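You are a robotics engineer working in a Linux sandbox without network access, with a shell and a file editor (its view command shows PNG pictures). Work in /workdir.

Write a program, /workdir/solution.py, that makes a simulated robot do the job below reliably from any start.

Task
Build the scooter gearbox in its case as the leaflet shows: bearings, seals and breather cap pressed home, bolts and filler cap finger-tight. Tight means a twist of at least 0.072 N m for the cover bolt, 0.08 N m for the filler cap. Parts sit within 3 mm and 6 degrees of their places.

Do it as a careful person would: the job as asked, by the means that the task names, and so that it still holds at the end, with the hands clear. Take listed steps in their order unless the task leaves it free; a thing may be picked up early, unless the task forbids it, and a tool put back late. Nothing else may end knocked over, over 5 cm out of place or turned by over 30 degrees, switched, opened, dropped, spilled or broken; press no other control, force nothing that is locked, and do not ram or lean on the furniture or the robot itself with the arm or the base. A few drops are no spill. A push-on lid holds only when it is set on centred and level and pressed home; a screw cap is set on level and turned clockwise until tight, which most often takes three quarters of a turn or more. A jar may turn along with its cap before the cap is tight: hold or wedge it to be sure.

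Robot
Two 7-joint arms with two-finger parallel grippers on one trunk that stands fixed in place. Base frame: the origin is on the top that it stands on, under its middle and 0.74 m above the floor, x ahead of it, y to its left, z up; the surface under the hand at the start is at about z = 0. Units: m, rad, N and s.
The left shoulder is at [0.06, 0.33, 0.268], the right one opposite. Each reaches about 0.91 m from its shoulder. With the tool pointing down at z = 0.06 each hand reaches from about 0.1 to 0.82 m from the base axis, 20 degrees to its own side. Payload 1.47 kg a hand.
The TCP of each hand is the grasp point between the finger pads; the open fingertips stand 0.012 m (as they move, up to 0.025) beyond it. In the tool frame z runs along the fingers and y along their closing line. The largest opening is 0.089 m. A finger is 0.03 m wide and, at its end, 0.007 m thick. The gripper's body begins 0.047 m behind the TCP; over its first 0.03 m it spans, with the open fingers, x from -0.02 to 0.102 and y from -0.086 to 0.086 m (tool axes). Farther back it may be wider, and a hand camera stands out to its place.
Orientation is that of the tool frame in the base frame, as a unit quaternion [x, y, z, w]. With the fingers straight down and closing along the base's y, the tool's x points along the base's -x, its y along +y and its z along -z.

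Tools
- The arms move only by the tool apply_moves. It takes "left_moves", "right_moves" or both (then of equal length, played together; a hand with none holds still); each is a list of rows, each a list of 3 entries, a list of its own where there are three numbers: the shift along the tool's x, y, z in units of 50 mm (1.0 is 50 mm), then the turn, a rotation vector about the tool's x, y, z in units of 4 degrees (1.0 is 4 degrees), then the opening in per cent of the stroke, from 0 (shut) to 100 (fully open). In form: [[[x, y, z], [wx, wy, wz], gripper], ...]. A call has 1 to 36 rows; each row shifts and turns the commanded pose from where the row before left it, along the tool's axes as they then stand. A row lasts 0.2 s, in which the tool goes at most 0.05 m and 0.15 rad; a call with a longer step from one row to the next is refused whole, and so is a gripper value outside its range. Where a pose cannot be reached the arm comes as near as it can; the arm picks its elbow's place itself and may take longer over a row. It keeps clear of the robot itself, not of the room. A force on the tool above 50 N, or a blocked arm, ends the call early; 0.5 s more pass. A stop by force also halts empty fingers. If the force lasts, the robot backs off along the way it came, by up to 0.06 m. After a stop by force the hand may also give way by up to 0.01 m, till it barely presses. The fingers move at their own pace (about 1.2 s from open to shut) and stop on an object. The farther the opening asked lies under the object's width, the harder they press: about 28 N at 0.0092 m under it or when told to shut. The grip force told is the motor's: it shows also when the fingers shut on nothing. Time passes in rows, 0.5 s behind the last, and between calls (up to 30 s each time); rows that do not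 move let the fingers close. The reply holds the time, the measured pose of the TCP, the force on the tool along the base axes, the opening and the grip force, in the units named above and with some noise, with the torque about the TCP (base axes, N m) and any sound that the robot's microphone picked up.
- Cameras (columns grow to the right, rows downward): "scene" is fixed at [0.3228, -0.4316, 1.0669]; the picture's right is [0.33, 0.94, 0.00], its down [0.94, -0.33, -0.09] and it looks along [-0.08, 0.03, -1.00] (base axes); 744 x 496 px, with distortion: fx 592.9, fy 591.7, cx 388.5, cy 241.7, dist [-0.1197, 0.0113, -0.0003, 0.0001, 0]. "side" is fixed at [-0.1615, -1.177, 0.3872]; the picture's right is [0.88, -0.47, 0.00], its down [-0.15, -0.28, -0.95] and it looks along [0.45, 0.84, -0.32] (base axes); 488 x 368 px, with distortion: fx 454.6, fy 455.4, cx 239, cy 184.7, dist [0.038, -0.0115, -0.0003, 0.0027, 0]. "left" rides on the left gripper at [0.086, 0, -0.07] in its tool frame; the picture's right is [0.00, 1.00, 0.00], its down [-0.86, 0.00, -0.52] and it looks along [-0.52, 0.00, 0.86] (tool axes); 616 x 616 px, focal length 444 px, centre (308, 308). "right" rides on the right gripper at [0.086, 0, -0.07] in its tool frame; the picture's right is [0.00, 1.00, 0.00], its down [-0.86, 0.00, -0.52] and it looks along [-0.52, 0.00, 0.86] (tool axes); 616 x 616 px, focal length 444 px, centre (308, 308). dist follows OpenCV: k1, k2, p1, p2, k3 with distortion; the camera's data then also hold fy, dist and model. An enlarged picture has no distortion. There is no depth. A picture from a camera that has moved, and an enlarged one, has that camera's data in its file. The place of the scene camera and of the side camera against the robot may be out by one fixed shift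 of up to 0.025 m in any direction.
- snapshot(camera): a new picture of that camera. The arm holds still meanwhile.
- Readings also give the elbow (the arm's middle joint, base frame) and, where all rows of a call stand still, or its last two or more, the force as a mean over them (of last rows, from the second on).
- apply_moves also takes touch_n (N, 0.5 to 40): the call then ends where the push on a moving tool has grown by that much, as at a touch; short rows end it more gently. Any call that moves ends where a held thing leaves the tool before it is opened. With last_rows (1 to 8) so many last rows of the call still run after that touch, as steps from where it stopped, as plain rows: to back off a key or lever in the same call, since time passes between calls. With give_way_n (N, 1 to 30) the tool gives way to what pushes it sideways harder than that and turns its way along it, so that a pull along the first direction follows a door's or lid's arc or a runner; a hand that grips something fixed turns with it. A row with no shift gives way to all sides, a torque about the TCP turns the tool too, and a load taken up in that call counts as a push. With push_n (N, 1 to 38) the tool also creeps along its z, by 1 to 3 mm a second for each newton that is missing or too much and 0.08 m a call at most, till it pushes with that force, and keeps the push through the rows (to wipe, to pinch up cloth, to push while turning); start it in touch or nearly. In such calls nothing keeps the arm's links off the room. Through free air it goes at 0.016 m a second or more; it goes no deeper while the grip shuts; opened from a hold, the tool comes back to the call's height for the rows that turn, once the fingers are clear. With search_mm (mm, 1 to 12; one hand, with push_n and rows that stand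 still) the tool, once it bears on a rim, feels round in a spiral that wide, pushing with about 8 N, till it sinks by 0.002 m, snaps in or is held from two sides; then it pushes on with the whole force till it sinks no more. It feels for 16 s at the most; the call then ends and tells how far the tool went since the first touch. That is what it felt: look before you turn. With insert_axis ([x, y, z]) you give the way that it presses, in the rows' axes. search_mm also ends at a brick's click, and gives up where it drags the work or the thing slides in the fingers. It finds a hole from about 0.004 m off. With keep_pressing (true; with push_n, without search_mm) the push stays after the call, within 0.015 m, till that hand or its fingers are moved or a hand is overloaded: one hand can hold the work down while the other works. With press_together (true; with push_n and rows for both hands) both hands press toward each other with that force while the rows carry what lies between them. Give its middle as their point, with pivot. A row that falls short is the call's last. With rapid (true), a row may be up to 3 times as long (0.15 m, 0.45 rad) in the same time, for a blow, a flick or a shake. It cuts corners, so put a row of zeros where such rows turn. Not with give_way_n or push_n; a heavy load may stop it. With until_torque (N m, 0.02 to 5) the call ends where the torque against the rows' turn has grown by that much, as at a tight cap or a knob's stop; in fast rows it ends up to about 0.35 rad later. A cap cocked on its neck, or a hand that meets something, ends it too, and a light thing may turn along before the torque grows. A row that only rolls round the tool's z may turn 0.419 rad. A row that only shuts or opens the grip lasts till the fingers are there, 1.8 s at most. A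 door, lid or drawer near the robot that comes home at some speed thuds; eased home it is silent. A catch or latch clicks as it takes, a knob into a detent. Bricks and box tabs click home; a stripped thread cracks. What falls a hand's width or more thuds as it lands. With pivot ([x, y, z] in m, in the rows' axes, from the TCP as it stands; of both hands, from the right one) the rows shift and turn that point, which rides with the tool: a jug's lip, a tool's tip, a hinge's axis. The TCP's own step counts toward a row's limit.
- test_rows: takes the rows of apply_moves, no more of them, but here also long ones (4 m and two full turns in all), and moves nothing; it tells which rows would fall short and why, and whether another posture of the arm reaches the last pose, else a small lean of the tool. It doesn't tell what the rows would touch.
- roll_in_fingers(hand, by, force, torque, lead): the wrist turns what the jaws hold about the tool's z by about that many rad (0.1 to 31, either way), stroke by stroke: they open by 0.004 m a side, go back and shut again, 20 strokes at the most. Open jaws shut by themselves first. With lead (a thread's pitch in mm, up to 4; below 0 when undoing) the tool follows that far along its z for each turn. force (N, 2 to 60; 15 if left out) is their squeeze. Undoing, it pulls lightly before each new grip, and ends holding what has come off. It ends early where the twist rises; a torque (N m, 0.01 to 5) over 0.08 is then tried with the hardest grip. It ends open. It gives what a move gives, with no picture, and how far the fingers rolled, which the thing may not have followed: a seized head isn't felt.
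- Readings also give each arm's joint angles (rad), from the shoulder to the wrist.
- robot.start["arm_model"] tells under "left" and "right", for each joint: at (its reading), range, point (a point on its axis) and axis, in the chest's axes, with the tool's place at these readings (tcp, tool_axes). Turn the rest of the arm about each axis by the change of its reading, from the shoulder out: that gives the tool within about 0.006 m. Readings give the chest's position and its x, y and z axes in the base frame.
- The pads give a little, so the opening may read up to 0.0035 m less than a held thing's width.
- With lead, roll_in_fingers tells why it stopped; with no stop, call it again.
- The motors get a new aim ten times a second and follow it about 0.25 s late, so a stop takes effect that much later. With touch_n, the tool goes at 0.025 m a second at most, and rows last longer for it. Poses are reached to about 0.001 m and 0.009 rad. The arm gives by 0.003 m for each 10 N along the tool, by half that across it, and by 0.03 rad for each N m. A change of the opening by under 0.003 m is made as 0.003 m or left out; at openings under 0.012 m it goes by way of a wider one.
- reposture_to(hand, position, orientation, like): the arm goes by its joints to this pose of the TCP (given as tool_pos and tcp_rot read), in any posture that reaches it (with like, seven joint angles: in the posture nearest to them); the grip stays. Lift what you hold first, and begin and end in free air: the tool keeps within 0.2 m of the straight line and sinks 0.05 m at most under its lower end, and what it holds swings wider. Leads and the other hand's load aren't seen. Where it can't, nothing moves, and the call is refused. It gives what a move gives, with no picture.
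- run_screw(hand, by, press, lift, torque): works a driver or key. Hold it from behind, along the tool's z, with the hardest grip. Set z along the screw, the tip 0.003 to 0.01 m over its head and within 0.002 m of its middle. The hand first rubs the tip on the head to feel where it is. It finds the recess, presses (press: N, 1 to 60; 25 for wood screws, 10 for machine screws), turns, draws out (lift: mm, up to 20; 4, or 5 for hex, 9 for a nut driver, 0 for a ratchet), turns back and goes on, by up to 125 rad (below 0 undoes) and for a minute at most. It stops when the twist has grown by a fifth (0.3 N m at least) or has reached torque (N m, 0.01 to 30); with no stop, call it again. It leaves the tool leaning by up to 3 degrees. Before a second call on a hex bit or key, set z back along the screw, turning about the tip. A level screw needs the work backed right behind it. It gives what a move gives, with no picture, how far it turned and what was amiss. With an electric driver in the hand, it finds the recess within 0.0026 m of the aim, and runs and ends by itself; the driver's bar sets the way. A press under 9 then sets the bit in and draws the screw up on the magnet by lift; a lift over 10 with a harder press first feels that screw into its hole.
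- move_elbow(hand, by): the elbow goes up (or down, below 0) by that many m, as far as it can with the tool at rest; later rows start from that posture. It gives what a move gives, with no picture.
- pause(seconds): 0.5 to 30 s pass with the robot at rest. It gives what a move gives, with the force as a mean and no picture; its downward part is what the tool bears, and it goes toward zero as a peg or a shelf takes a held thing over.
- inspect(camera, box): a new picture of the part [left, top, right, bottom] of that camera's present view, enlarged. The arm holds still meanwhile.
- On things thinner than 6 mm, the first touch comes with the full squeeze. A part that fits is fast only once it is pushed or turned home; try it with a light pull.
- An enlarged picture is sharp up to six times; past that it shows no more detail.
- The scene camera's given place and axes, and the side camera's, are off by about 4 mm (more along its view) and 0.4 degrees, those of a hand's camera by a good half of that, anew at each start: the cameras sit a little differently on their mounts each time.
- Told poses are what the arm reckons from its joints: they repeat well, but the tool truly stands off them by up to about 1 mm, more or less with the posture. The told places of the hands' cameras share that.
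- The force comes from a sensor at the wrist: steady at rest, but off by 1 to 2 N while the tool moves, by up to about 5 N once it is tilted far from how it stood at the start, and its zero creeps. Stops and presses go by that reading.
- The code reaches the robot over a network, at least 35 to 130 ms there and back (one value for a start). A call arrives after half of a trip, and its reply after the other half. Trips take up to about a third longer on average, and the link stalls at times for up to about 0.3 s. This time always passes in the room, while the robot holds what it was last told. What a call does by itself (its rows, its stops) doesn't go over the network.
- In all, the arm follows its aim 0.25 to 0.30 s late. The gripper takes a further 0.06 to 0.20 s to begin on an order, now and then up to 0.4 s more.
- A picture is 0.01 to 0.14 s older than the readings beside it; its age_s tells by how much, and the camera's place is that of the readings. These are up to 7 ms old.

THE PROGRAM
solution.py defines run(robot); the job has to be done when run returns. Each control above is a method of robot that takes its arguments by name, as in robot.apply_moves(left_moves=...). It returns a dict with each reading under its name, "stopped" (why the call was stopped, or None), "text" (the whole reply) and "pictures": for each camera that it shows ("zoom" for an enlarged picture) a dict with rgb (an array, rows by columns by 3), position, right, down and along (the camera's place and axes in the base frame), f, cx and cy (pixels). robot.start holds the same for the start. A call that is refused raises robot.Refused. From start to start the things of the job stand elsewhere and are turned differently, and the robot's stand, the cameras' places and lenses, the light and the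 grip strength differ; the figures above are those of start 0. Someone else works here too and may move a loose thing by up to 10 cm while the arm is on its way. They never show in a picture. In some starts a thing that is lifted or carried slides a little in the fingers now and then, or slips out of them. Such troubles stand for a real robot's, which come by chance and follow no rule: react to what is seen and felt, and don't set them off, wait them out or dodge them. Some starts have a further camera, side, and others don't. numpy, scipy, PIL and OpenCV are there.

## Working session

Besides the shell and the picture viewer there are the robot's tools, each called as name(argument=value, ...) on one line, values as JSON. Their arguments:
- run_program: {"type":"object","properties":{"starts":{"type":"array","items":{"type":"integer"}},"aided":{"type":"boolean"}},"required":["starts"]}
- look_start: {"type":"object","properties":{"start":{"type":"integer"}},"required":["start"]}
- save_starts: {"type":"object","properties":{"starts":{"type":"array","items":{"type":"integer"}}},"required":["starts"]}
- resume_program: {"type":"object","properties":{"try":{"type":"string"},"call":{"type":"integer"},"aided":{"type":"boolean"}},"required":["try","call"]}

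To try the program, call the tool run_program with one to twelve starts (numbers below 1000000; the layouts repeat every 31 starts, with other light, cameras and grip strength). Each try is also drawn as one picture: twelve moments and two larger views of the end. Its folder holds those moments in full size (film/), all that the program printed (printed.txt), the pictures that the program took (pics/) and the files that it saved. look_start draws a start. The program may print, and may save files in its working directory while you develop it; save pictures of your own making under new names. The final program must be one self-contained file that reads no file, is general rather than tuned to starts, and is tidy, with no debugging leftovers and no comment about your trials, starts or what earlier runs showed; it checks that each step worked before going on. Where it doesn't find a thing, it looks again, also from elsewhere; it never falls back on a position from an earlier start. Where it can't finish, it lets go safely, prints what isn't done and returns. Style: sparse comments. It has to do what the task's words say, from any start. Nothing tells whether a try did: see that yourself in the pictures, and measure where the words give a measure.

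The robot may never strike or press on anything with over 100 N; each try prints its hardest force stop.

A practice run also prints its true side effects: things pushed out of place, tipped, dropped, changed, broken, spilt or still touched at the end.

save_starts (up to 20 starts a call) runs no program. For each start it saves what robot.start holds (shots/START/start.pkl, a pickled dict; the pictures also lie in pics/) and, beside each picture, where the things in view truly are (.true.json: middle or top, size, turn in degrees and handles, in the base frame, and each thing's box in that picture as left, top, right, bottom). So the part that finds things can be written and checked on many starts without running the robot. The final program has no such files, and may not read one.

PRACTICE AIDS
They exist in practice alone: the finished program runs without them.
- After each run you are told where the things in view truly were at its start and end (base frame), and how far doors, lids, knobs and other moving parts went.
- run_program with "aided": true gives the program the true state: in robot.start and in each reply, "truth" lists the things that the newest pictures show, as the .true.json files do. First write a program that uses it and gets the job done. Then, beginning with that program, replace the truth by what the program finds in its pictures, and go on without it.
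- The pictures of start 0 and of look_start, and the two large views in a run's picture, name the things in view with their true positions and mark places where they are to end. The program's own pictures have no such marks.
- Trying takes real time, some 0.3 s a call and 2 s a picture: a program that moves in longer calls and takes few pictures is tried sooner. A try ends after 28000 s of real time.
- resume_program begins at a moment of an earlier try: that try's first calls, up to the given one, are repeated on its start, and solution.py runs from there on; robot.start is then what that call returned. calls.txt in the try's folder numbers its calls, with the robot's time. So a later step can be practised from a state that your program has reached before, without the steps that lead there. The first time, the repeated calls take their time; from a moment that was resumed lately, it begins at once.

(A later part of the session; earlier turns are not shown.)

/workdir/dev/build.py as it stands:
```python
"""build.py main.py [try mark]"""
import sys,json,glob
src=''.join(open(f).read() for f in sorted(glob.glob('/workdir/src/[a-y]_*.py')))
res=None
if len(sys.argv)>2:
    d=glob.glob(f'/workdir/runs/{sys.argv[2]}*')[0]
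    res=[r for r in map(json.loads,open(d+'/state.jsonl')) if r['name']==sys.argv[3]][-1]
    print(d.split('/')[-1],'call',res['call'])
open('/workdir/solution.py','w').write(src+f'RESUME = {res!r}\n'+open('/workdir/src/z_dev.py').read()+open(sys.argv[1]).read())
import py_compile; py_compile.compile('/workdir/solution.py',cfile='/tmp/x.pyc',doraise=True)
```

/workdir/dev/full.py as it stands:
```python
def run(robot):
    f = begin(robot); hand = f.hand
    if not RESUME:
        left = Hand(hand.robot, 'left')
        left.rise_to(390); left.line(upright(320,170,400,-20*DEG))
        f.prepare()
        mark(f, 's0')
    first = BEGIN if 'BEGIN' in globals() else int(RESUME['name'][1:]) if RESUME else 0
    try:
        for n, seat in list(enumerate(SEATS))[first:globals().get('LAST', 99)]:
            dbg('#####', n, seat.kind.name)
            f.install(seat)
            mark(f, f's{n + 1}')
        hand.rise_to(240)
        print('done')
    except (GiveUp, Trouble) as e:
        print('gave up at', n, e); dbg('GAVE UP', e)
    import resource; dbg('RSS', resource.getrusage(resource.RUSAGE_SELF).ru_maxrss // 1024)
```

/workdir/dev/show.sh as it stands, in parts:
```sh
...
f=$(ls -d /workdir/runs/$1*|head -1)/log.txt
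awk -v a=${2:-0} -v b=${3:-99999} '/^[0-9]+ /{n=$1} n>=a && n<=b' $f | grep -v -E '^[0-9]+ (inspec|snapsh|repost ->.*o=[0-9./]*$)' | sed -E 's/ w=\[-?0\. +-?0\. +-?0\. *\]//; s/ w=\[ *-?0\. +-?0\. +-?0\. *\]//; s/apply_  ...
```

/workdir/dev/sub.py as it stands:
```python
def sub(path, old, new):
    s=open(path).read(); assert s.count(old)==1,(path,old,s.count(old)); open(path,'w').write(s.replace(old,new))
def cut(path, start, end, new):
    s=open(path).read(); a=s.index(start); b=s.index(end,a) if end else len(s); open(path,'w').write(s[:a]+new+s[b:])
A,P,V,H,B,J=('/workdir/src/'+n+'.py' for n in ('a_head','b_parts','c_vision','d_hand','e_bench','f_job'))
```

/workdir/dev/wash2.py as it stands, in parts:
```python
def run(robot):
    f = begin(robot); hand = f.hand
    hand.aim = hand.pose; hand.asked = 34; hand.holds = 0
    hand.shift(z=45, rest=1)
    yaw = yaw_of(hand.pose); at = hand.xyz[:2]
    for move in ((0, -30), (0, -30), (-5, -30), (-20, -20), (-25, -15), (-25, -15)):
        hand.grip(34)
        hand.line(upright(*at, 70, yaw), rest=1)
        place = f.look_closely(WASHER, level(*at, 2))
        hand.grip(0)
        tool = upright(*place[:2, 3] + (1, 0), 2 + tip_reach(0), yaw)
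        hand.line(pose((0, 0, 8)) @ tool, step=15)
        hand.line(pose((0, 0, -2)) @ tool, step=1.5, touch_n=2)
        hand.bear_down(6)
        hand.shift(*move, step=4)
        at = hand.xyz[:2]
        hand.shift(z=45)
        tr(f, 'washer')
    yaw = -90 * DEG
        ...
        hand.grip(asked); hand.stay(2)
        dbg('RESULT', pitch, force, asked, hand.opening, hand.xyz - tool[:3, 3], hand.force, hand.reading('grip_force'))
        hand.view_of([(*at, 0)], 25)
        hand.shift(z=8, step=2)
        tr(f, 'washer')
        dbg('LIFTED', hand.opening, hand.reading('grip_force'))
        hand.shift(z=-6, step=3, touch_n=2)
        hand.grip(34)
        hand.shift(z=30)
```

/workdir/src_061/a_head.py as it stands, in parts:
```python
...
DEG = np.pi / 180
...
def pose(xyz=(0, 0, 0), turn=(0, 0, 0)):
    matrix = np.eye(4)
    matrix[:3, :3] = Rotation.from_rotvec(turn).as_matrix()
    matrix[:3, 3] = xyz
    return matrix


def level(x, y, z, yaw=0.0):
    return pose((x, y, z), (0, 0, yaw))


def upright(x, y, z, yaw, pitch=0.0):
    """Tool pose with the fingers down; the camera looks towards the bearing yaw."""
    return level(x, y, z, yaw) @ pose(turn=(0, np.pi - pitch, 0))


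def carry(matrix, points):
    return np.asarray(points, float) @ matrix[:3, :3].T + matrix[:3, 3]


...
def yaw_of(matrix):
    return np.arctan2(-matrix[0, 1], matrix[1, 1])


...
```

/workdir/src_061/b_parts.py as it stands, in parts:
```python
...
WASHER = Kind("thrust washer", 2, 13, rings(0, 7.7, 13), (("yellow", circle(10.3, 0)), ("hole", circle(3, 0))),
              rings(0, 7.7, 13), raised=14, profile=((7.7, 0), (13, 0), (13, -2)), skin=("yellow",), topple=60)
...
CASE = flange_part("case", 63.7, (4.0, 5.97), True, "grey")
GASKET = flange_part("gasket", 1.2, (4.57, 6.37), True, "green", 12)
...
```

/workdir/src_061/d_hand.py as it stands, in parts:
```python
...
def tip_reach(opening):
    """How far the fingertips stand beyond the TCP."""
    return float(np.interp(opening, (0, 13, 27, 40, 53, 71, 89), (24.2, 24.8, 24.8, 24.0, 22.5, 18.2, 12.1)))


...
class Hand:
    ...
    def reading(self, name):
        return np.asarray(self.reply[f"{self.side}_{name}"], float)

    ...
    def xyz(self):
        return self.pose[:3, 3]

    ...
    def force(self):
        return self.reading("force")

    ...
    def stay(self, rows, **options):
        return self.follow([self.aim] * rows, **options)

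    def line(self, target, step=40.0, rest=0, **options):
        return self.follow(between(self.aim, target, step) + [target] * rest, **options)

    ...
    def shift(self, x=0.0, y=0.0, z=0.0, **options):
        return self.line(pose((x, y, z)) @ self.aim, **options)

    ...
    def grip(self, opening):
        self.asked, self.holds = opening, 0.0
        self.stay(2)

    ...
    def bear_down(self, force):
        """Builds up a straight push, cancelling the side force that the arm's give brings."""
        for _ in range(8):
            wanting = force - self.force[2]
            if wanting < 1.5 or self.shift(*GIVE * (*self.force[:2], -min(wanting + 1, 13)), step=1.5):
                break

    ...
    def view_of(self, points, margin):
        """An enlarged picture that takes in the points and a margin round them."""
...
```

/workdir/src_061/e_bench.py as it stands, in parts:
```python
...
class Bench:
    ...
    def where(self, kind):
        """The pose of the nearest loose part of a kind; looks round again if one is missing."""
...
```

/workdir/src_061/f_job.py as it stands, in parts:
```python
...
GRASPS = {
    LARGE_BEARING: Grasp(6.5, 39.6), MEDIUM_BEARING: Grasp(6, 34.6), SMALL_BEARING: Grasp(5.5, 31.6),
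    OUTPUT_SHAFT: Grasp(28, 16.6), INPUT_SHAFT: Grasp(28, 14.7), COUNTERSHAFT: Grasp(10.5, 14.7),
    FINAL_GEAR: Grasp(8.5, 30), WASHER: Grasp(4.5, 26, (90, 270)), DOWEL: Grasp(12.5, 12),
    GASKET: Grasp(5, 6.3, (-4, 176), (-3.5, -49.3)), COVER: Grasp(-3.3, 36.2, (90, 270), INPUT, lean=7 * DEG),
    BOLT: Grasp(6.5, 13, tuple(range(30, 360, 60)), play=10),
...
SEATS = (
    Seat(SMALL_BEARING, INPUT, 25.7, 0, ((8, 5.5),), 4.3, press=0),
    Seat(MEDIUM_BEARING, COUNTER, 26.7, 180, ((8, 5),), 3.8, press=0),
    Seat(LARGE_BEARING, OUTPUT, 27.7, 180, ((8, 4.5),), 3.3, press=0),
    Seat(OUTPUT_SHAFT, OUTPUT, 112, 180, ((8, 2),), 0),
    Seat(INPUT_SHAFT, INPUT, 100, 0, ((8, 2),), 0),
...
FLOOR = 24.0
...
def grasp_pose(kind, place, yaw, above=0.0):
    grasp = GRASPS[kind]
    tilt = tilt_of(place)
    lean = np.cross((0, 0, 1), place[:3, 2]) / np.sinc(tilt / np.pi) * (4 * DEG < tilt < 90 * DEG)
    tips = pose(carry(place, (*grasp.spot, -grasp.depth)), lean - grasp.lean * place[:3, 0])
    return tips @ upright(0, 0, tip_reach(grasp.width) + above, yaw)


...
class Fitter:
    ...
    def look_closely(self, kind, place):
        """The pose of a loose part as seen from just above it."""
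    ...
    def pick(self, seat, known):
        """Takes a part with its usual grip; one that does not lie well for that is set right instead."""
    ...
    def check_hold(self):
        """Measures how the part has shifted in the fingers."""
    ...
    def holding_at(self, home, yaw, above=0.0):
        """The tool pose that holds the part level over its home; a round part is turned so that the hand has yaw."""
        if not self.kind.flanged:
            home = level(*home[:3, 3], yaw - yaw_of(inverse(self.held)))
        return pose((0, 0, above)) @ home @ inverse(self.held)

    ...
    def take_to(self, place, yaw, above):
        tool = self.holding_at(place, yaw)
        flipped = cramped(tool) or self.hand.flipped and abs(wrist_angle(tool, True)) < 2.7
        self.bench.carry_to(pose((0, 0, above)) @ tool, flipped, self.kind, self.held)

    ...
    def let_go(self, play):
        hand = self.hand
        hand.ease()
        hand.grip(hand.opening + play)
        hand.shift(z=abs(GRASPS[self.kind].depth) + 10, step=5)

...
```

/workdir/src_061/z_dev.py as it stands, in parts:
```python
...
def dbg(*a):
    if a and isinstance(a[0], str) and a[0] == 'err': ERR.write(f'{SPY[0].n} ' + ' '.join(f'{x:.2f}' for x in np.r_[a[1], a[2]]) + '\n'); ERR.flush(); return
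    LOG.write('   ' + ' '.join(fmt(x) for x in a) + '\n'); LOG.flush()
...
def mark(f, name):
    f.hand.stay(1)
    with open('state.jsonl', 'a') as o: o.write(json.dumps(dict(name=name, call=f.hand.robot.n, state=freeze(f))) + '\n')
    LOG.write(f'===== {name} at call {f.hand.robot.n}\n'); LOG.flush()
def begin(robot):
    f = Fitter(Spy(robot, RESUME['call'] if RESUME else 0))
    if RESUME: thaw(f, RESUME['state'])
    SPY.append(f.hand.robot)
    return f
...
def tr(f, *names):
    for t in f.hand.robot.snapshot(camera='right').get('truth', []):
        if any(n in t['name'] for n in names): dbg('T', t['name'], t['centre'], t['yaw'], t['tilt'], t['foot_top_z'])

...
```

```bash
cd /workdir && grep -A2 touch_n runs/063_start769/log.txt | cut -c1-170; python - <<'E'
exec(open('/workdir/dev/sub.py').read())
p='/workdir/dev/wash2.py'
sub(p,"+ (1, 0)","+ (4, 0)")
sub(p,"((0, -30), (0, -30), (-5, -30)","((2, -30), (0, -30), (-5, -35)")
sub(p,"        at = hand.xyz[:2]\n        hand.shift(z=45)\n        tr(f, 'washer')","        hand.shift(z=45); hand.grip(50)\n        at = truly(f)")
sub(p,"        hand.shift(z=30)\n","        hand.shift(z=30); at = truly(f)\n")
open(p,'a').write('''
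def truly(f):
    for t in f.hand.robot.snapshot(camera='right').get('truth', []):
        if 'washer' in t['name']:
            dbg('T', t['centre'], t['tilt']); return 1000 * np.array(t['centre'][:2])
''')
E
python dev/build.py dev/wash2.py 053_start769 s7
```

```text
319 apply_ r7 d=[ 0.  0. 10.] w=[0. 0. 0.] g=0.0 touch_n=2 -> t=476 p=[ 330.9 -480.4   32.7] yaw=-178.6 tilt=[-0.1 -0. ] F=[-0.3  0.3  0.5] T=[-0.04 -0.05 -0.01] o=0.0/22
320 apply_ r2 d=[-0. -0.  2.] w=[0. 0. 0.] g=0.0 -> t=477 p=[ 330.9 -480.4   32.6] yaw=-178.6 tilt=[-0.2 -0. ] F=[-1.9  1.4  5.9] T=[-0.01  0.06 -0.02] o=0.0/22
321 apply_ r8 d=[-0.7 30.   0. ] w=[0. 0. 0.] g=0.0 -> t=479 p=[ 331.4 -510.2   30.4] yaw=-178.6 tilt=[-0.   0.1] F=[1.3 0.9 0.1] T=[-0.01 -0.02 -0.03] o=0.0/22
053_start769 call 312
```

resume_program(try="058_start769", call=352, aided=true)

```text
start 769: the program ran to its end; ended at 654 s after 179 calls; force stops 0; side effects: none; picture: runs/064_start769/film.png
truly, at the start (base frame, m): input shaft middle [0.418, -0.358, 0.047], turned -103.0 degrees; countershaft middle [0.399, -0.441, 0.032], turned -103.0 degrees; output shaft middle [0.38, -0.524, 0.052], turned -103.0 degrees; final gear middle [0.26, -0.63, 0.011], turned -67.0 degrees; thrust washer middle [0.366, -0.603, 0.015], turned -95.0 degrees; hollow dowel middle [0.116, -0.607, 0.009], turned -106.0 degrees; hollow dowel middle [0.153, -0.75, 0.009], turned -120.0 degrees; case gasket middle [0.385, -0.145, 0.013], turned -90.0 degrees; gearbox cover middle [0.207, -0.137, 0.009], turned -101.0 degrees; small ball bearing middle [0.074, -0.546, 0.005], turned -74.0 degrees; medium ball bearing middle [0.115, -0.662, 0.006], turned -114.0 degrees; large ball bearing middle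 [0.043, -0.636, 0.006], turned -80.0 degrees; cover bolt middle [0.404, -0.657, 0.018], turned -87.0 degrees; cover bolt middle [0.406, -0.693, 0.018], turned -87.0 degrees; cover bolt middle [0.408, -0.729, 0.018], turned -87.0 degrees; cover bolt middle [0.409, -0.765, 0.018], turned -87.0 degrees
truly, at the end (base frame, m): input shaft middle [0.24, -0.373, 0.059], turned -113.0 degrees; countershaft middle [0.24, -0.423, 0.045], turned -110.0 degrees; output shaft middle [0.24, -0.477, 0.066], turned -113.0 degrees; final gear middle [0.24, -0.477, 0.054], turned -50.0 degrees; thrust washer middle [0.267, -0.596, 0.001], turned 165.0 degrees; hollow dowel middle [0.116, -0.607, 0.009], turned -106.0 degrees; hollow dowel middle [0.153, -0.75, 0.009], turned -120.0 degrees; case gasket middle [0.385, -0.145, 0.013], turned -90.0 degrees; gearbox cover middle [0.207, -0.137, 0.009], turned -101.0 degrees; small ball bearing middle [0.24, -0.373, 0.021], turned -4.0 degrees; large ball bearing middle [0.24, -0.477, 0.022], turned -31.0 degrees; cover bolt middle [0.404, -0.657, 0.018], turned -87.0 degrees; cover bolt middle [0.406, -0.693, 0.018], turned -87.0 degrees; cover bolt middle [0.408, -0.729, 0.018], turned -87.0 degrees; cover bolt middle [0.409, -0.765, 0.018], turned -87.0 degrees; small oil seal middle [0.44, -0.607, 0.005], turned -103.0 degrees
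```

```bash
cd /workdir && grep "^   " runs/064_start769/log.txt | grep -v look | cut -c1-170
```

```text
   T [0.332, -0.505, 0.001] 0
   T [0.334, -0.527, 0.001] 0
   T [0.331, -0.555, 0.001] 0
   T [0.312, -0.574, 0.001] 0
   T [0.289, -0.588, 0.001] 0
   T [0.266, -0.602, 0.001] 0
   RESULT 0 2 25.70 26.00 [-0.28 -0.91  0.78] [-2.   0.7  4. ] 1.3
   T thrust washer [0.266, -0.602, 0.007] 154.00 0 [0.006, 0.008]
   LIFTED 26.00 1.1
   T [0.266, -0.602, 0.001] 0
   RESULT 0 2 25.20 25.20 [ 1.59 -0.89  0.88] [0.5 0.2 4.6] 0.0
   T thrust washer [0.267, -0.599, 0.001] 165.00 0 [0.0, 0.002]
   LIFTED 25.60 0.0
   T [0.267, -0.599, 0.001] 0
   RESULT 0 2 24.50 24.80 [ 1.11 -1.3   1.18] [-0.5 -0.9  4.5] 0.2
   T thrust washer [0.267, -0.598, 0.001] 165.00 0 [0.0, 0.002]
   LIFTED 24.80 0.1
   T [0.267, -0.598, 0.001] 0
   RESULT 0 6 25.50 26.00 [ 0.66 -0.59  1.48] [-1.9  1.8  8.6] 1.2
   T thrust washer [0.267, -0.598, 0.001] 165.00 0 [0.0, 0.002]
   LIFTED 25.60 0.1
   T [0.267, -0.598, 0.001] 0
   RESULT 50 2 25.50 25.20 [-0.39 -0.46  1.45] [-1.4 -0.2  3.6] 1.8
   T thrust washer [0.267, -0.598, 0.008] 165.00 0 [0.007, 0.009]
   LIFTED 25.20 2.0
   T [0.267, -0.598, 0.001] 0
   RESULT 50 2 24.50 25.20 [-0.45 -0.45  1.45] [-0.9  0.2  3.5] 4.0
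   T thrust washer [0.267, -0.597, 0.007] 165.00 0 [0.006, 0.008]
   LIFTED 25.20 4.4
   T [0.267, -0.597, 0.001] 0
   RESULT 20 2 25.30 25.20 [0.62 0.26 0.98] [-0.8  0.5  4. ] 4.7
   T thrust washer [0.267, -0.596, 0.007] 165.00 0 [0.006, 0.008]
   LIFTED 25.20 4.8
   T [0.267, -0.596, 0.001] 0
```

```bash
cd /workdir && cat > dev/wash3.py <<'E'
def truly(f):
    for t in f.hand.robot.snapshot(camera='right').get('truth', []):
        if 'washer' in t['name']:
            return 1000 * np.array(t['centre']), t['tilt']
def run(robot):
    f = begin(robot); hand = f.hand
    hand.aim = hand.pose; hand.asked = 34; hand.holds = 0
    yaw = yaw_of(hand.pose); at = truly(f)[0][:2]
    for pitch, side, asked in ((20, 14, 24), (20, 14, 22), (20, 14, 0), (10, 14, 25), (10, 14, 23), (10, 12, 24), (20, 12, 24), (20, 16, 24), (30, 14, 24), (30, 14, 0), (-20, -14, 24), (-20, -14, 0), (5, 12, 24), (0, 14, 24), (0, 14, 25.5)):
        hand.grip(34)
        hand.line(upright(*at, 70, yaw), rest=1)
        place = f.look_closely(WASHER, level(*at, 2)); at = place[:2, 3]
        tool = upright(*at, 0, yaw, -pitch * DEG) @ pose((side, 0, -tip_reach(30)))
        hand.line(pose((0, 0, 8)) @ tool, step=15, rest=1)
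        hand.line(pose((0, 0, -4)) @ tool, step=1.5, touch_n=2)
        hand.bear_down(3)
        hand.grip(asked); hand.stay(2)
        a = (pitch, side, asked, hand.opening, hand.xyz - tool[:3, 3], hand.force[2], hand.reading('grip_force'))
        hand.shift(z=15, step=5)
        hand.shift(x=-40); hand.shift(x=40)
        dbg('RESULT', *a, '|', *truly(f), hand.opening, hand.reading('grip_force'))
        hand.shift(z=-12, step=3, touch_n=2)
        hand.grip(34)
        hand.shift(z=30); at = truly(f)[0][:2]
E
python dev/build.py dev/wash3.py 053_start769 s7
```

```text
053_start769 call 312
```

resume_program(try="064_start769", call=531, aided=true)

```text
start 769: the program ran to its end; ended at 894 s after 241 calls; force stops 0; side effects: none; picture: runs/065_start769/film.png
truly, at the start (base frame, m): input shaft middle [0.418, -0.358, 0.047], turned -103.0 degrees; countershaft middle [0.399, -0.441, 0.032], turned -103.0 degrees; output shaft middle [0.38, -0.524, 0.052], turned -103.0 degrees; final gear middle [0.26, -0.63, 0.011], turned -67.0 degrees; thrust washer middle [0.366, -0.603, 0.015], turned -95.0 degrees; hollow dowel middle [0.116, -0.607, 0.009], turned -106.0 degrees; hollow dowel middle [0.153, -0.75, 0.009], turned -120.0 degrees; case gasket middle [0.385, -0.145, 0.013], turned -90.0 degrees; gearbox cover middle [0.207, -0.137, 0.009], turned -101.0 degrees; small ball bearing middle [0.074, -0.546, 0.005], turned -74.0 degrees; medium ball bearing middle [0.115, -0.662, 0.006], turned -114.0 degrees; large ball bearing middle [0.043, -0.636, 0.006], turned -80.0 degrees; cover bolt middle [0.404, -0.657, 0.018], turned -87.0 degrees; cover bolt middle [0.406, -0.693, 0.018], turned -87.0 degrees; cover bolt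 middle [0.408, -0.729, 0.018], turned -87.0 degrees; cover bolt middle [0.409, -0.765, 0.018], turned -87.0 degrees
truly, at the end (base frame, m): input shaft middle [0.24, -0.373, 0.059], turned -113.0 degrees; countershaft middle [0.24, -0.423, 0.045], turned -110.0 degrees; output shaft middle [0.24, -0.477, 0.067], turned -115.0 degrees; final gear middle [0.24, -0.477, 0.055], turned -53.0 degrees; thrust washer middle [0.27, -0.586, 0.001], turned 165.0 degrees; hollow dowel middle [0.116, -0.607, 0.009], turned -106.0 degrees; hollow dowel middle [0.153, -0.75, 0.009], turned -120.0 degrees; case gasket middle [0.385, -0.145, 0.013], turned -90.0 degrees; gearbox cover middle [0.207, -0.137, 0.009], turned -101.0 degrees; small ball bearing middle [0.24, -0.373, 0.021], turned -4.0 degrees; large ball bearing middle [0.241, -0.477, 0.023], turned -27.0 degrees; cover bolt middle [0.404, -0.657, 0.018], turned -87.0 degrees; cover bolt middle [0.406, -0.693, 0.018], turned -87.0 degrees; cover bolt middle [0.408, -0.729, 0.018], turned -87.0 degrees; cover bolt middle [0.409, -0.765, 0.018], turned -87.0 degrees; small oil seal middle [0.44, -0.607, 0.005], turned -103.0 degrees
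```

```bash
cd /workdir && grep "^   " runs/065_start769/log.txt | grep -v look | cut -c1-170
```

```text
   RESULT 20 14 24 25.20 [ 1.03 -1.09  0.98] 5.10 1.6 | [ 267. -595.   14.] 0 25.20 1.3
   RESULT 20 14 22 25.20 [1.03 0.09 0.98] 3.40 17.6 | [ 268. -593.   14.] 0 25.20 18.2
   RESULT 20 14 0 25.20 [1.62 0.03 1.08] 3.60 27.7 | [ 269. -593.   14.] 0 25.20 28.4
   RESULT 10 14 25 25.20 [1.29 0.97 0.83] 3.70 1.4 | [ 270. -592.   14.] 0 25.20 0.7
   RESULT 10 14 23 25.20 [1.6  1.27 0.83] 4.50 16.8 | [ 271. -591.   14.] 0 25.20 17.6
   RESULT 10 12 24 25.20 [ 0.38 -0.89  1.17] 5.60 1.8 | [ 270. -589.   14.] 0 25.20 1.7
   RESULT 20 12 24 24.80 [-0.72 -0.56  1.76] 5.20 2.5 | [ 271. -589.   14.] 0 24.80 2.6
   RESULT 20 16 24 25.20 [0.45 0.01 0.3 ] 4.00 2.3 | [ 270. -589.   14.] 0 25.20 2.4
   RESULT 30 14 24 25.20 [-0.24 -0.15  1.18] 4.30 3.2 | [ 271. -588.   14.] 0 25.20 2.9
   RESULT 30 14 0 25.20 [ 0.26 -0.26  1.28] 3.10 28.0 | [ 270. -586.   14.] 0 25.20 28.2
   RESULT -20 -14 24 24.80 [0.28 0.36 0.98] 6.30 2.9 | [ 270. -587.   15.] 0 25.20 3.0
   RESULT -20 -14 0 25.20 [-0.05  0.63  1.08] 4.40 28.4 | [ 270. -587.   15.] 0 25.20 28.2
   RESULT 5 12 24 24.40 [ 0.18 -1.02  1.43] 6.30 1.4 | [ 271. -587.    1.] 0 23.70 0.0
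   RESULT 0 14 24 24.40 [-0.13 -1.08  0.98] 5.90 1.1 | [ 271. -586.    1.] 0 23.90 0.0
   RESULT 0 14 25.50 25.20 [-0.32 -0.35  0.78] 4.10 0.2 | [ 270. -586.    1.] 0 25.20 0.1
```

```bash
cd /workdir && awk '$4=="inspect"||$4=="snapshot"{printf "%s:%s ",$1,substr($4,1,1)}' runs/061_start816/calls.txt | cut -c1-500; echo; ls runs/061_start816/pics | grep png | grep -v ^000 | sort -n | head -62 | tr '\n' ' '; python dev/build.py dev/full.py; echo "LAST = 0" >> solution.py
```

```text
5:i 6:i 9:i 10:i 13:i 14:i 17:i 18:i 21:i 22:i 25:i 26:i 30:i 31:i 37:s 39:s 41:s 43:s 45:s 47:s 49:s 51:s 59:i 63:i 74:i 75:i 76:i 77:i 78:i 79:i 80:i 83:i 86:i 87:i 88:i 91:i 97:i 101:i 104:i 105:s 107:i 108:s 128:i 133:i 137:i 140:i 141:s 143:i 144:s 163:i 170:i 174:i 177:i 178:s 180:i 181:s 212:i 216:i 220:i 223:i 224:s 226:i 227:s 240:i 246:i 250:i 253:i 254:s 256:i 257:s 270:i 275:i 279:i 282:i 283:s 285:i 286:s 304:i 311:i 321:i 322:i 325:i 326:i 329:i 330:i 333:i 334:i 337:i 338:i 341:i 

006_zoom.png 007_zoom.png 010_zoom.png 011_zoom.png 015_zoom.png 016_zoom.png 019_zoom.png 020_zoom.png 024_zoom.png 025_zoom.png 028_zoom.png 029_zoom.png 034_zoom.png 035_zoom.png 043_right.png 045_right.png 048_right.png 050_right.png 052_right.png 055_right.png 057_right.png 060_right.png 070_zoom.png 075_zoom.png 089_zoom.png 090_zoom.png 092_zoom.png 093_zoom.png 094_zoom.png 095_zoom.png 097_zoom.png 101_zoom.png 104_zoom.png 105_zoom.png 107_zoom.png 111_zoom.png 118_zoom.png 122_zoom.png 126_zoom.png 127_right.png 129_zoom.png 130_right.png 152_zoom.png 158_zoom.png 162_zoom.png 166_zoom.png 167_right.png 169_zoom.png 170_right.png 190_zoom.png 198_zoom.png 203_zoom.png 206_zoom.png 207_right.png 209_zoom.png 210_right.png 243_zoom.png 247_zoom.png 252_zoom.png 255_zoom.png 256_right.png 258_zoom.png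 
```

run_program(starts=[816])

```text
start 816: the program ran to its end; ended at 87 s after 53 calls; force stops 0; side effects: none; picture: runs/066_start816/film.png
truly, at the start (base frame, m): input shaft middle [0.432, -0.319, 0.047], turned -90.0 degrees; countershaft middle [0.432, -0.404, 0.032], turned -90.0 degrees; output shaft middle [0.432, -0.489, 0.052], turned -90.0 degrees; final gear middle [0.249, -0.618, 0.011], turned -102.0 degrees; thrust washer middle [0.355, -0.595, 0.015], turned -118.0 degrees; hollow dowel middle [0.151, -0.611, 0.009], turned -85.0 degrees; hollow dowel middle [0.189, -0.729, 0.009], turned -82.0 degrees; case gasket middle [0.39, -0.154, 0.013], turned -93.0 degrees; gearbox cover middle [0.211, -0.196, 0.009], turned -79.0 degrees; small ball bearing middle [0.065, -0.482, 0.005], turned -94.0 degrees; medium ball bearing middle [0.093, -0.587, 0.006], turned -112.0 degrees; large ball bearing middle [0.016, -0.626, 0.006], turned -94.0 degrees; cover bolt middle [0.417, -0.64, 0.018], turned -76.0 degrees; cover bolt middle [0.426, -0.675, 0.018], turned -76.0 degrees; cover bolt middle [0.435, -0.71, 0.018], turned -76.0 degrees; cover bolt middle [0.444, -0.745, 0.018], turned -76.0 degrees
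truly, at the end (base frame, m): input shaft middle [0.432, -0.319, 0.047], turned -90.0 degrees; countershaft middle [0.432, -0.404, 0.032], turned -90.0 degrees; output shaft middle [0.432, -0.489, 0.052], turned -90.0 degrees; final gear middle [0.249, -0.618, 0.011], turned -102.0 degrees; thrust washer middle [0.355, -0.595, 0.015], turned -118.0 degrees; hollow dowel middle [0.151, -0.611, 0.009], turned -85.0 degrees; hollow dowel middle [0.189, -0.729, 0.009], turned -82.0 degrees; case gasket middle [0.39, -0.154, 0.013], turned -93.0 degrees; gearbox cover middle [0.211, -0.196, 0.009], turned -79.0 degrees; small ball bearing middle [0.065, -0.482, 0.005], turned -94.0 degrees; medium ball bearing middle [0.093, -0.587, 0.006], turned -112.0 degrees; large ball bearing middle [0.016, -0.626, 0.006], turned -94.0 degrees; cover bolt middle [0.417, -0.64, 0.018], turned -76.0 degrees; cover bolt middle [0.426, -0.675, 0.018], turned -76.0 degrees; cover bolt middle [0.435, -0.71, 0.018], turned -76.0 degrees; cover bolt middle [0.444, -0.745, 0.018], turned -76.0 degrees
done
```

```bash
cd /workdir && cat > dev/pull3.py <<'E'
def truly(f, name):
    for t in f.hand.robot.snapshot(camera='right').get('truth', []):
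        if name in t['name']:
            return 1000 * np.array(t['centre']), t['tilt']
    return None, None
def run(robot):
    f = begin(robot); hand = f.hand
    hand.aim = hand.pose; hand.asked = 0; hand.holds = 0
    seat = SEATS[0]; home = f.bench.case @ level(*seat.spot, seat.height - CASE.top)
    yaw = yaw_of(hand.pose); dbg(truly(f, 'small ball'))
    for pitch, side, asked in ((12, 14, 0), (12, 14, 29), (20, 14, 0), (20, 14, 29), (20, 16, 0), (28, 15, 0)):
        hand.grip(36)
        tool = upright(*home[:2, 3], FLOOR, yaw, pitch * DEG) @ pose((-side, 0, -tip_reach(32)))
        s = hand.line(pose((0, 0, 8)) @ tool, step=15, rest=1, touch_n=4)
        hand.line(pose((0, 0, -3)) @ tool, step=1.5, touch_n=2)
        hand.bear_down(3)
        b = hand.xyz - tool[:3, 3]
        hand.grip(asked); hand.stay(2)
        a = (pitch, side, asked, bool(s), b, hand.opening, hand.xyz - tool[:3, 3], hand.force, hand.reading('grip_force'))
        hand.shift(z=5, step=1.5, touch_n=6)
        dbg('RESULT', *a, '|', *truly(f, 'small ball'), hand.opening, hand.reading('grip_force'))
        hand.shift(z=-3, step=3, touch_n=2)
        hand.grip(36)
        hand.shift(z=20); dbg(truly(f, 'small ball'))
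E
python dev/build.py dev/pull3.py 066_start816 s0
```

```text
066_start816 call 52
```

resume_program(try="061_start816", call=128, aided=true)

```text
start 816: the program ran to its end; ended at 298 s after 75 calls; force stops 1, the hardest at 50 N; side effects: none; picture: runs/067_start816/film.png
truly, at the start (base frame, m): input shaft middle [0.432, -0.319, 0.047], turned -90.0 degrees; countershaft middle [0.432, -0.404, 0.032], turned -90.0 degrees; output shaft middle [0.432, -0.489, 0.052], turned -90.0 degrees; final gear middle [0.249, -0.618, 0.011], turned -102.0 degrees; thrust washer middle [0.355, -0.595, 0.015], turned -118.0 degrees; hollow dowel middle [0.151, -0.611, 0.009], turned -85.0 degrees; hollow dowel middle [0.189, -0.729, 0.009], turned -82.0 degrees; case gasket middle [0.39, -0.154, 0.013], turned -93.0 degrees; gearbox cover middle [0.211, -0.196, 0.009], turned -79.0 degrees; small ball bearing middle [0.065, -0.482, 0.005], turned -94.0 degrees; medium ball bearing middle [0.093, -0.587, 0.006], turned -112.0 degrees; large ball bearing middle [0.016, -0.626, 0.006], turned -94.0 degrees; cover bolt middle [0.417, -0.64, 0.018], turned -76.0 degrees; cover bolt middle [0.426, -0.675, 0.018], turned -76.0 degrees; cover bolt middle [0.435, -0.71, 0.018], turned -76.0 degrees; cover bolt middle [0.444, -0.745, 0.018], turned -76.0 degrees
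truly, at the end (base frame, m):
```

```bash
cd /workdir && grep "^   " runs/067_start816/log.txt | grep -v look | cut -c1-170
```

```text
   (None, None)
   RESULT 12 14 0 False [-0.33  0.42  0.23] 0.00 [-0.33 -0.08  1.63] [ 0.4 -0.1 -0.1] 20.8 | None None 0.00 20.4
   (None, None)
   RESULT 12 14 29 False [-0.23  0.12  0.23] 29.20 [-0.13  0.52  1.63] [-0.4 -0.6 -0.3] 0.0 | None None 29.20 0.0
   (None, None)
   RESULT 20 14 0 False [-0.12  0.2   1.8 ] 0.00 [1.28 1.3  2.1 ] [1.4 0.7 4.6] 22.7 | None None 0.00 22.2
   (array([ 240., -373.,   21.]), 180)
   RESULT 20 14 29 False [-0.12  0.5   2.1 ] 29.50 [0.48 1.   1.6 ] [0.6 0.3 3.7] 0.1 | None None 29.50 0.0
   (None, None)
   RESULT 20 16 0 False [-0.03  0.98  0.81] 0.00 [-0.23  1.08  0.01] [0.  0.1 0.2] 22.4 | None None 0.00 22.8
   (None, None)
   RESULT 28 15 0 True [-0.22  0.16  8.73] 0.00 [-0.22  0.26  7.53] [0. 0. 0.] 22.1 | None None 0.00 22.2
   (None, None)
```

```bash
cd /workdir && grep -v snapsh runs/067_start816/log.txt | sed -E 's/ w=\[ *-?0\. +-?0\. +-?0\. *\]//; s/apply_ //; s/ +/ /g; s/\|\| stops so far.*//; s/stopped in//; s/\(right hand\)//' | cut -c1-185 | head -42
```

```text
 (None, None)
54 r2 d=[0. 0. 0.] g=36.0 -> t=221 p=[ 240.2 -373.2 95.3] yaw=-89.9 tilt=[0. 0.] F=[ 0.1 -0.2 -0.3] T=[ 0.03 0.02 -0.01] o=36.0/0
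55 r4 d=[-5.3 -0.2 37. ] w=[ 0. -12. 0.] g=36.0 touch_n=4 -> t=224 p=[ 239.7 -380.6 58.7] yaw=-90.0 tilt=[ 0. -11.8] F=[ 0.1 -0.3 0.2] T=[0.04 0.02 0. ] o=36.0/0
56 r8 d=[ 2.3 0. 10.8] g=36.0 touch_n=2 -> t=226 p=[ 239.7 -380.7 51.1] yaw=-90.0 tilt=[ 0. -11.8] F=[ 0. -0.3 0.2] T=[0.03 0.01 0. ] o=36.0/0 STOP  row 8 : touch
57 r1 d=[ 0.2 -0. 1.1] g=36.0 -> t=226 p=[ 239.7 -380.7 51.1] yaw=-90.0 tilt=[ 0. -11.8] F=[-0.3 -0.7 3.2] T=[0.06 0.02 0. ] o=36.0/0
58 r2 d=[0. 0. 0.] g=0.0 -> t=228 p=[ 239.5 -381.3 52.3] yaw=-90.1 tilt=[ -0.2 -11.6] F=[ 0.4 -0.3 -0.2] T=[ 0.03 0.07 -0.02] o=0.0/20 STOP  row 1 : the force on the tool passed its lim
59 r2 d=[0. 0. 0.] g=0.0 -> t=229 p=[ 239.7 -381.2 52.5] yaw=-90.0 tilt=[ 0. -11.8] F=[ 0.4 -0.1 -0.1] T=[ 0.01 0.07 -0.02] o=0.0/21 
60 r4 d=[-1. 0. -4.9] g=0.0 touch_n=6 -> t=230 p=[ 239.4 -381.2 57.1] yaw=-90.0 tilt=[ -0.1 -11.7] F=[-0.3 -0.3 -0.3] T=[ 0.04 -0.04 0.01] o=0.0/20 
 RESULT 12 14 0 False [-0.33 0.42 0.23] 0.00 [-0.33 -0.08 1.63] [ 0.4 -0.1 -0.1] 20.8 | None None 0.00 20.4
62 r2 d=[0.6 0. 2.9] g=0.0 touch_n=2 -> t=231 p=[ 239.9 -381. 54.6] yaw=-90.0 tilt=[ 0. -11.8] F=[ 0. 0.1 -0.2] T=[-0.03 0.01 0. ] o=0.0/21 
63 r2 d=[0. 0. 0.] g=36.0 -> t=233 p=[ 239.8 -381. 54.6] yaw=-90.0 tilt=[ 0. -11.8] F=[0. 0. 0.1] T=[-0.01 0.01 -0.01] o=36.0/0 
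64 r1 d=[ -4.2 0. -19.6] g=36.0 -> t=234 p=[ 239.5 -380.8 74.7] yaw=-90.0 tilt=[ 0. -11.6] F=[-0.2 -0.4 -0.6] T=[ 0.04 -0.02 0. ] o=36.0/0 
 (None, None)
66 r2 d=[0. 0. 0.] g=36.0 -> t=235 p=[ 239.6 -380.8 74.5] yaw=-90.0 tilt=[ 0. -11.8] F=[-0.1 -0.2 -0.5] T=[ 0.01 -0.02 0. ] o=36.0/0 
67 r3 d=[ 3.2 0. 15.1] g=36.0 touch_n=4 -> t=236 p=[ 239.6 -381. 59.4] yaw=-90.0 tilt=[ -0.1 -11.7] F=[-0.1 -0.4 0. ] T=[0.06 0. 0.01] o=36.0/0 
68 r8 d=[ 2.3 0. 10.8] g=36.0 touch_n=2 -> t=238 p=[ 239.7 -381. 51.1] yaw=-90.0 tilt=[ -0.1 -11.7] F=[-0.2 -0.4 0.3] T=[ 0.06 -0.02 0.01] o=36.0/0 STOP  row 8 : touch 
69 r1 d=[ 0.2 -0. 1.1] g=36.0 -> t=239 p=[ 239.8 -381. 51.1] yaw=-90.0 tilt=[ 0. -11.8] F=[-0.4 -0.5 3.2] T=[ 0.06 -0.01 0. ] o=36.0/0 
70 r2 d=[0. 0. 0.] g=29.0 -> t=241 p=[ 240.8 -380.3 53.2] yaw=-90.0 tilt=[ 0.2 -11.2] F=[ 0.5 -0.3 1.5] T=[ 0.09 -0.03 -0.01] o=29.2/0 STOP  row 2 : the held thing left the tool; the co
71 r2 d=[0. 0. 0.] g=29.0 -> t=242 p=[ 239.9 -380.6 52.5] yaw=-89.9 tilt=[ 0. -11.3] F=[-0.4 -0.6 -0.3] T=[ 0.08 -0.03 0.01] o=29.2/0 
72 r4 d=[-1. 0. -4.9] g=29.0 touch_n=6 -> t=243 p=[ 240. -380.6 57.2] yaw=-89.9 tilt=[ 0.1 -11.4] F=[-0.1 -0.7 -0.4] T=[0.09 0. 0. ] o=29.2/0 
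 RESULT 12 14 29 False [-0.23 0.12 0.23] 29.20 [-0.13 0.52 1.63] [-0.4 -0.6 -0.3] 0.0 | None None 29.20 0.0
74 r2 d=[0.6 0. 2.9] g=29.0 touch_n=2 -> t=244 p=[ 240.2 -380.4 54.6] yaw=-89.9 tilt=[ 0.1 -11.4] F=[-0.3 -0.3 -0.4] T=[ 0.04 -0.03 0. ] o=29.2/0 
75 r2 d=[0. 0. 0.] g=36.0 -> t=246 p=[ 240.1 -380.4 54.6] yaw=-89.9 tilt=[ 0.1 -11.4] F=[-0.3 -0.2 -0.1] T=[ 0.03 -0.03 0.01] o=36.0/0 
76 r1 d=[ -4.2 0. -19.6] g=36.0 -> t=246 p=[ 239.7 -381.1 74.9] yaw=-90.0 tilt=[ 0.1 -11.2] F=[-0.3 -0.4 -0.2] T=[ 0.05 -0.03 0. ] o=36.0/0 
 (None, None)
78 r2 d=[0. 0. 0.] g=36.0 -> t=247 p=[ 239.8 -381.1 74.7] yaw=-89.9 tilt=[ 0.1 -11.4] F=[-0.1 -0.3 -0.1] T=[0.04 0. 0. ] o=36.0/0 
79 r3 d=[ 7.5 0. 14. ] w=[ 0. -8. 0.] g=36.0 touch_n=4 -> t=249 p=[ 240.3 -376.9 58.7] yaw=-90.2 tilt=[ -0. -19.] F=[0. 0. 0.3] T=[0.02 0.01 0. ] o=36.0/0 
80 r8 d=[ 3.8 0. 10.3] g=36.0 touch_n=2 -> t=251 p=[ 239.8 -377.1 53.7] yaw=-90.2 tilt=[ -0. -19.] F=[-0.1 -0.6 0.6] T=[ 0.06 0. -0.01] o=36.0/0 STOP  row 6 : touch 
81 r1 d=[ 0.3 -0. 1. ] g=36.0 -> t=251 p=[ 239.9 -377.1 53.6] yaw=-90.1 tilt=[ 0.1 -19.1] F=[-1.7 -1.9 3.9] T=[ 0.12 -0.08 0.03] o=36.0/0 
82 r2 d=[0. 0. 0.] g=0.0 -> t=253 p=[ 241.3 -376. 53.9] yaw=-89.9 tilt=[ 0.3 -18.8] F=[1.6 0.8 4.5] T=[ 0.07 -0.14 0.01] o=0.0/23 
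83 r2 d=[0. 0. 0.] g=0.0 -> t=254 p=[ 241.3 -376. 53.9] yaw=-89.9 tilt=[ 0.3 -18.9] F=[1.4 0.7 4.6] T=[ 0.11 -0.16 0.02] o=0.0/23 
84 r4 d=[-1.7 0. -4.7] g=0.0 touch_n=6 -> t=255 p=[ 240.1 -376.6 57.8] yaw=-90.0 tilt=[ 0. -19.] F=[-0.1 -0.2 -0.1] T=[ 0.02 -0.01 0. ] o=0.0/22 
 RESULT 20 14 0 False [-0.12 0.2 1.8 ] 0.00 [1.28 1.3 2.1 ] [1.4 0.7 4.6] 22.7 | None None 0.00 22.2
86 r2 d=[1. 0. 2.8] g=0.0 touch_n=2 -> t=256 p=[ 240. -376.9 54.4] yaw=-90.0 tilt=[ -0.1 -19.1] F=[-0.3 -0.1 0.2] T=[ 0.02 -0.03 0.02] o=0.0/23 
87 r2 d=[0. 0. 0.] g=36.0 -> t=258 p=[ 239.9 -377. 54.3] yaw=-90.0 tilt=[ -0.1 -19.1] F=[-0.7 -0.3 0.1] T=[ 0.04 -0.04 0.01] o=36.0/0 
88 r1 d=[ -6.8 0. -18.8] g=36.0 -> t=259 p=[ 240.2 -376.7 75.3] yaw=-90.0 tilt=[ 0. -19.] F=[ 0. 0.2 -0.3] T=[-0.03 0.01 -0.01] o=36.0/0 
 (array([ 240., -373., 21.]), 180)
90 r2 d=[0. 0. 0.] g=36.0 -> t=260 p=[ 240. -376.8 75. ] yaw=-90.0 tilt=[ -0.1 -19.1] F=[-0.1 -0.2 -0.4] T=[0.02 0. 0. ] o=36.0/0 
91 r2 d=[ 5.2 0. 14. ] g=36.0 touch_n=4 -> t=261 p=[ 240.2 -376.3 59.9] yaw=-90.0 tilt=[ -0.1 -19.1] F=[0.2 0. 0. ] T=[ 0. 0.03 -0.01] o=36.0/0 
92 r8 d=[ 3.8 0. 10.3] g=36.0 touch_n=2 -> t=263 p=[ 239.9 -376.8 55.8] yaw=-89.8 tilt=[ 0. -19.] F=[-0.1 0. 0.2] T=[ 0.01 -0.01 0. ] o=36.0/0 STOP  row 5 : touch 
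93 r1 d=[ 0.4 -0. 1.1] g=36.0 -> t=264 p=[ 239.9 -376.9 54.8] yaw=-90.0 tilt=[ -0.1 -19.1] F=[-0.2 -0.1 0.2] T=[ 0.03 -0.02 0. ] o=36.0/0 
94 r1 d=[ 0.4 -0. 1.1] g=36.0 -> t=264 p=[ 239.9 -376.8 54. ] yaw=-90.0 tilt=[ -0.1 -19.1] F=[-0.4 -0.3 0.3] T=[ 0.03 -0.04 0.01] o=36.0/0 
```

```bash
cd /workdir && python - <<'E'
exec(open('/workdir/dev/sub.py').read())
p='/workdir/dev/pull3.py'
sub(p,"((12, 14, 0), (12, 14, 29), (20, 14, 0), (20, 14, 29), (20, 16, 0), (28, 15, 0))","((12, 14, 31.4), (12, 14, 30.9), (12, 14, 30.3), (15, 15, 31.2), (15, 15, 30.5), (15, 17, 31), (15, 17, 30), (15, 16, 28), (18, 18, 30.5), (18, 18, 28))")
sub(p,"hand.shift(z=5, step=1.5, touch_n=6)","hand.view_of(home[:3, 3], 25); hand.shift(z=5, step=1.5, touch_n=6); hand.view_of(home[:3, 3], 25)")
sub(p,"*truly(f, 'small ball'), ","")
sub(p,"hand.shift(z=20); dbg(truly(f, 'small ball'))","hand.shift(z=10)")
E
python dev/build.py dev/pull3.py 066_start816 s0
```

```text
066_start816 call 52
```

resume_program(try="061_start816", call=128, aided=true)

```text
start 816: the program ran to its end; ended at 342 s after 121 calls; force stops 0; side effects: none; picture: runs/068_start816/film.png
truly, at the start (base frame, m): input shaft middle [0.432, -0.319, 0.047], turned -90.0 degrees; countershaft middle [0.432, -0.404, 0.032], turned -90.0 degrees; output shaft middle [0.432, -0.489, 0.052], turned -90.0 degrees; final gear middle [0.249, -0.618, 0.011], turned -102.0 degrees; thrust washer middle [0.355, -0.595, 0.015], turned -118.0 degrees; hollow dowel middle [0.151, -0.611, 0.009], turned -85.0 degrees; hollow dowel middle [0.189, -0.729, 0.009], turned -82.0 degrees; case gasket middle [0.39, -0.154, 0.013], turned -93.0 degrees; gearbox cover middle [0.211, -0.196, 0.009], turned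 -79.0 degrees; small ball bearing middle [0.065, -0.482, 0.005], turned -94.0 degrees; medium ball bearing middle [0.093, -0.587, 0.006], turned -112.0 degrees; large ball bearing middle [0.016, -0.626, 0.006], turned -94.0 degrees; cover bolt middle [0.417, -0.64, 0.018], turned -76.0 degrees; cover bolt middle [0.426, -0.675, 0.018], turned -76.0 degrees; cover bolt middle [0.435, -0.71, 0.018], turned -76.0 degrees; cover bolt middle [0.444, -0.745, 0.018], turned -76.0 degrees
truly, at the end (base frame, m):
```

```bash
cd /workdir && grep "^   " runs/068_start816/log.txt | grep -v look | cut -c1-170
```

```text
   (None, None)
   RESULT 12 14 31.40 False [-0.14  0.32  0.13] 31.30 [0.26 0.62 0.53] [0.6 0.  3.4] 0.0 | 31.30 0.0
   RESULT 12 14 30.90 False [-0.64  0.62  0.43] 31.00 [0.06 0.92 0.73] [-0.2 -0.1  3.9] 0.0 | 31.00 0.1
   RESULT 12 14 30.30 False [-0.54  0.22  0.33] 29.90 [-0.34  0.42  0.63] [-0.6  0.1  4.4] 5.4 | 30.20 4.3
   RESULT 15 15 31.20 False [-0.24  0.47  0.06] 31.30 [-0.14  0.57  0.36] [ 0.  -0.5  3.3] 0.1 | 31.70 0.0
   RESULT 15 15 30.50 False [-0.14  0.37  0.06] 31.00 [-0.14  0.87  0.56] [-0.3 -0.2  0. ] 0.1 | 31.00 0.0
   RESULT 15 17 31 False [-0.05  1.5  -0.46] 30.20 [ 0.05  1.7  -0.06] [-0.4 -0.4  4.5] 4.2 | 30.20 3.7
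   RESULT 15 17 30 False [ 0.05  1.9  -0.46] 30.20 [-0.05  2.3  -0.06] [-0.9  0.8  4.9] 5.3 | 28.10 0.0
   RESULT 15 16 28 False [ 0.06  0.23 -0.2 ] 28.10 [0.26 0.43 2.2 ] [-0.2 -0.1 -0.1] 0.0 | 28.10 0.0
   RESULT 18 18 30.50 False [ 1.06 -0.43 -0.26] 31.70 [ 0.76 -0.23 -0.46] [-1.  -0.9  3.6] 2.2 | 31.00 0.1
   RESULT 18 18 28 False [ 0.46 -0.03 -0.36] 29.20 [ 0.86 -0.23  0.84] [0.8 0.  1.6] 0.0 | 29.20 0.1
```

```bash
cd /workdir && cat > dev/gask3.py <<'E'
def truly(f, name):
    for t in f.hand.robot.snapshot(camera='scene').get('truth', []):
        if name in t['name']:
            return 1000 * np.array(t['centre']), t['tilt'], t['foot_top_z']
    return None, None
def run(robot):
    f = begin(robot); hand = f.hand
    seat = SEATS[10]; f.origin = None; f.missed = []; hand.left_at = None
    dbg([(k.name, p[:2, 3].round()) for k, p in f.bench.loose])
    f.pick(seat, f.bench.where(GASKET))
    place = level(110, -630, 1.2, -90 * DEG)
    f.take_to(place, 0, 30); f.check_hold()
    hand.line(f.holding_at(place, 0, 2), step=2, touch_n=3)
    f.let_go(8); hand.shift(z=100)
    yaw = yaw_of(hand.pose)
    mark(f, 'flat')
    for pitch, side, asked in ((15, 14, 4), (15, 14, 0), (25, 14, 4), (25, 14, 0), (8, 12, 3), (15, 14, 2.5)):
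        hand.grip(18)
        hand.line(pose((0, 0, 110)) @ grasp_pose(GASKET, place, yaw), rest=1)
        place = f.look_closely(GASKET, place)
        tool = upright(*carry(place, (*GRASPS[GASKET].spot, -1.2)), yaw, pitch * DEG) @ pose((-side, 0, -tip_reach(13)))
        s = hand.line(pose((0, 0, 8)) @ tool, step=15, rest=1, touch_n=4)
        hand.grip(13)
        hand.line(pose((0, 0, -3)) @ tool, step=1.5, touch_n=2)
        hand.bear_down(3)
        b = hand.xyz - tool[:3, 3]
        hand.grip(asked); hand.stay(2)
        a = (pitch, side, asked, bool(s), b, hand.opening, hand.xyz - tool[:3, 3], hand.force, hand.reading('grip_force'))
        hand.shift(z=15, step=3, rest=3)
        dbg('RESULT', *a, '|', *truly(f, 'gasket'), hand.opening, hand.reading('grip_force'))
        hand.shift(z=-12, step=3, touch_n=2)
        hand.grip(18)
E
python dev/build.py dev/gask3.py 053_start769 s10
```

```text
053_start769 call 438
```

resume_program(try="053_start769", call=438, aided=true)

```text
start 769: the program ran to its end; ended at 693 s after 96 calls; force stops 0; side effects: none; picture: runs/069_start769/film.png
truly, at the start (base frame, m): input shaft middle [0.418, -0.358, 0.047], turned -103.0 degrees; countershaft middle [0.399, -0.441, 0.032], turned -103.0 degrees; output shaft middle [0.38, -0.524, 0.052], turned -103.0 degrees; final gear middle [0.26, -0.63, 0.011], turned -67.0 degrees; thrust washer middle [0.366, -0.603, 0.015], turned -95.0 degrees; hollow dowel middle [0.116, -0.607, 0.009], turned -106.0 degrees; hollow dowel middle [0.153, -0.75, 0.009], turned -120.0 degrees; case gasket middle [0.385, -0.145, 0.013], turned -90.0 degrees; gearbox cover middle [0.207, -0.137, 0.009], turned -101.0 degrees; small ball bearing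 middle [0.074, -0.546, 0.005], turned -74.0 degrees; medium ball bearing middle [0.115, -0.662, 0.006], turned -114.0 degrees; large ball bearing middle [0.043, -0.636, 0.006], turned -80.0 degrees; cover bolt middle [0.404, -0.657, 0.018], turned -87.0 degrees; cover bolt middle [0.406, -0.693, 0.018], turned -87.0 degrees; cover bolt middle [0.408, -0.729, 0.018], turned -87.0 degrees; cover bolt middle [0.409, -0.765, 0.018], turned -87.0 degrees
truly, at the end (base frame, m): input shaft middle [0.24, -0.373, 0.059], turned -113.0 degrees; countershaft middle [0.24, -0.423, 0.045], turned -110.0 degrees; output shaft middle [0.24, -0.477, 0.066], turned -113.0 degrees; final gear middle [0.24, -0.477, 0.054], turned -50.0 degrees; thrust washer middle [0.24, -0.423, 0.059], turned -85.0 degrees; hollow dowel middle [0.298, -0.413, 0.065], turned -51.0 degrees; hollow dowel middle [0.179, -0.475, 0.065], turned -115.0 degrees; case gasket middle [0.107, -0.633, 0.001], turned -90.0 degrees; gearbox cover middle [0.207, -0.137, 0.009], turned -101.0 degrees; small ball bearing middle [0.24, -0.373, 0.021], turned -4.0 degrees; medium ball bearing middle [0.24, -0.423, 0.022], turned -64.0 degrees; large ball bearing middle [0.24, -0.477, 0.022], turned -31.0 degrees; cover bolt middle [0.404, -0.657, 0.018], turned -87.0 degrees; cover bolt middle [0.406, -0.693, 0.018], turned -87.0 degrees; cover bolt middle [0.408, -0.729, 0.018], turned -87.0 degrees; cover bolt middle [0.409, -0.765, 0.018], turned -87.0 degrees
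```

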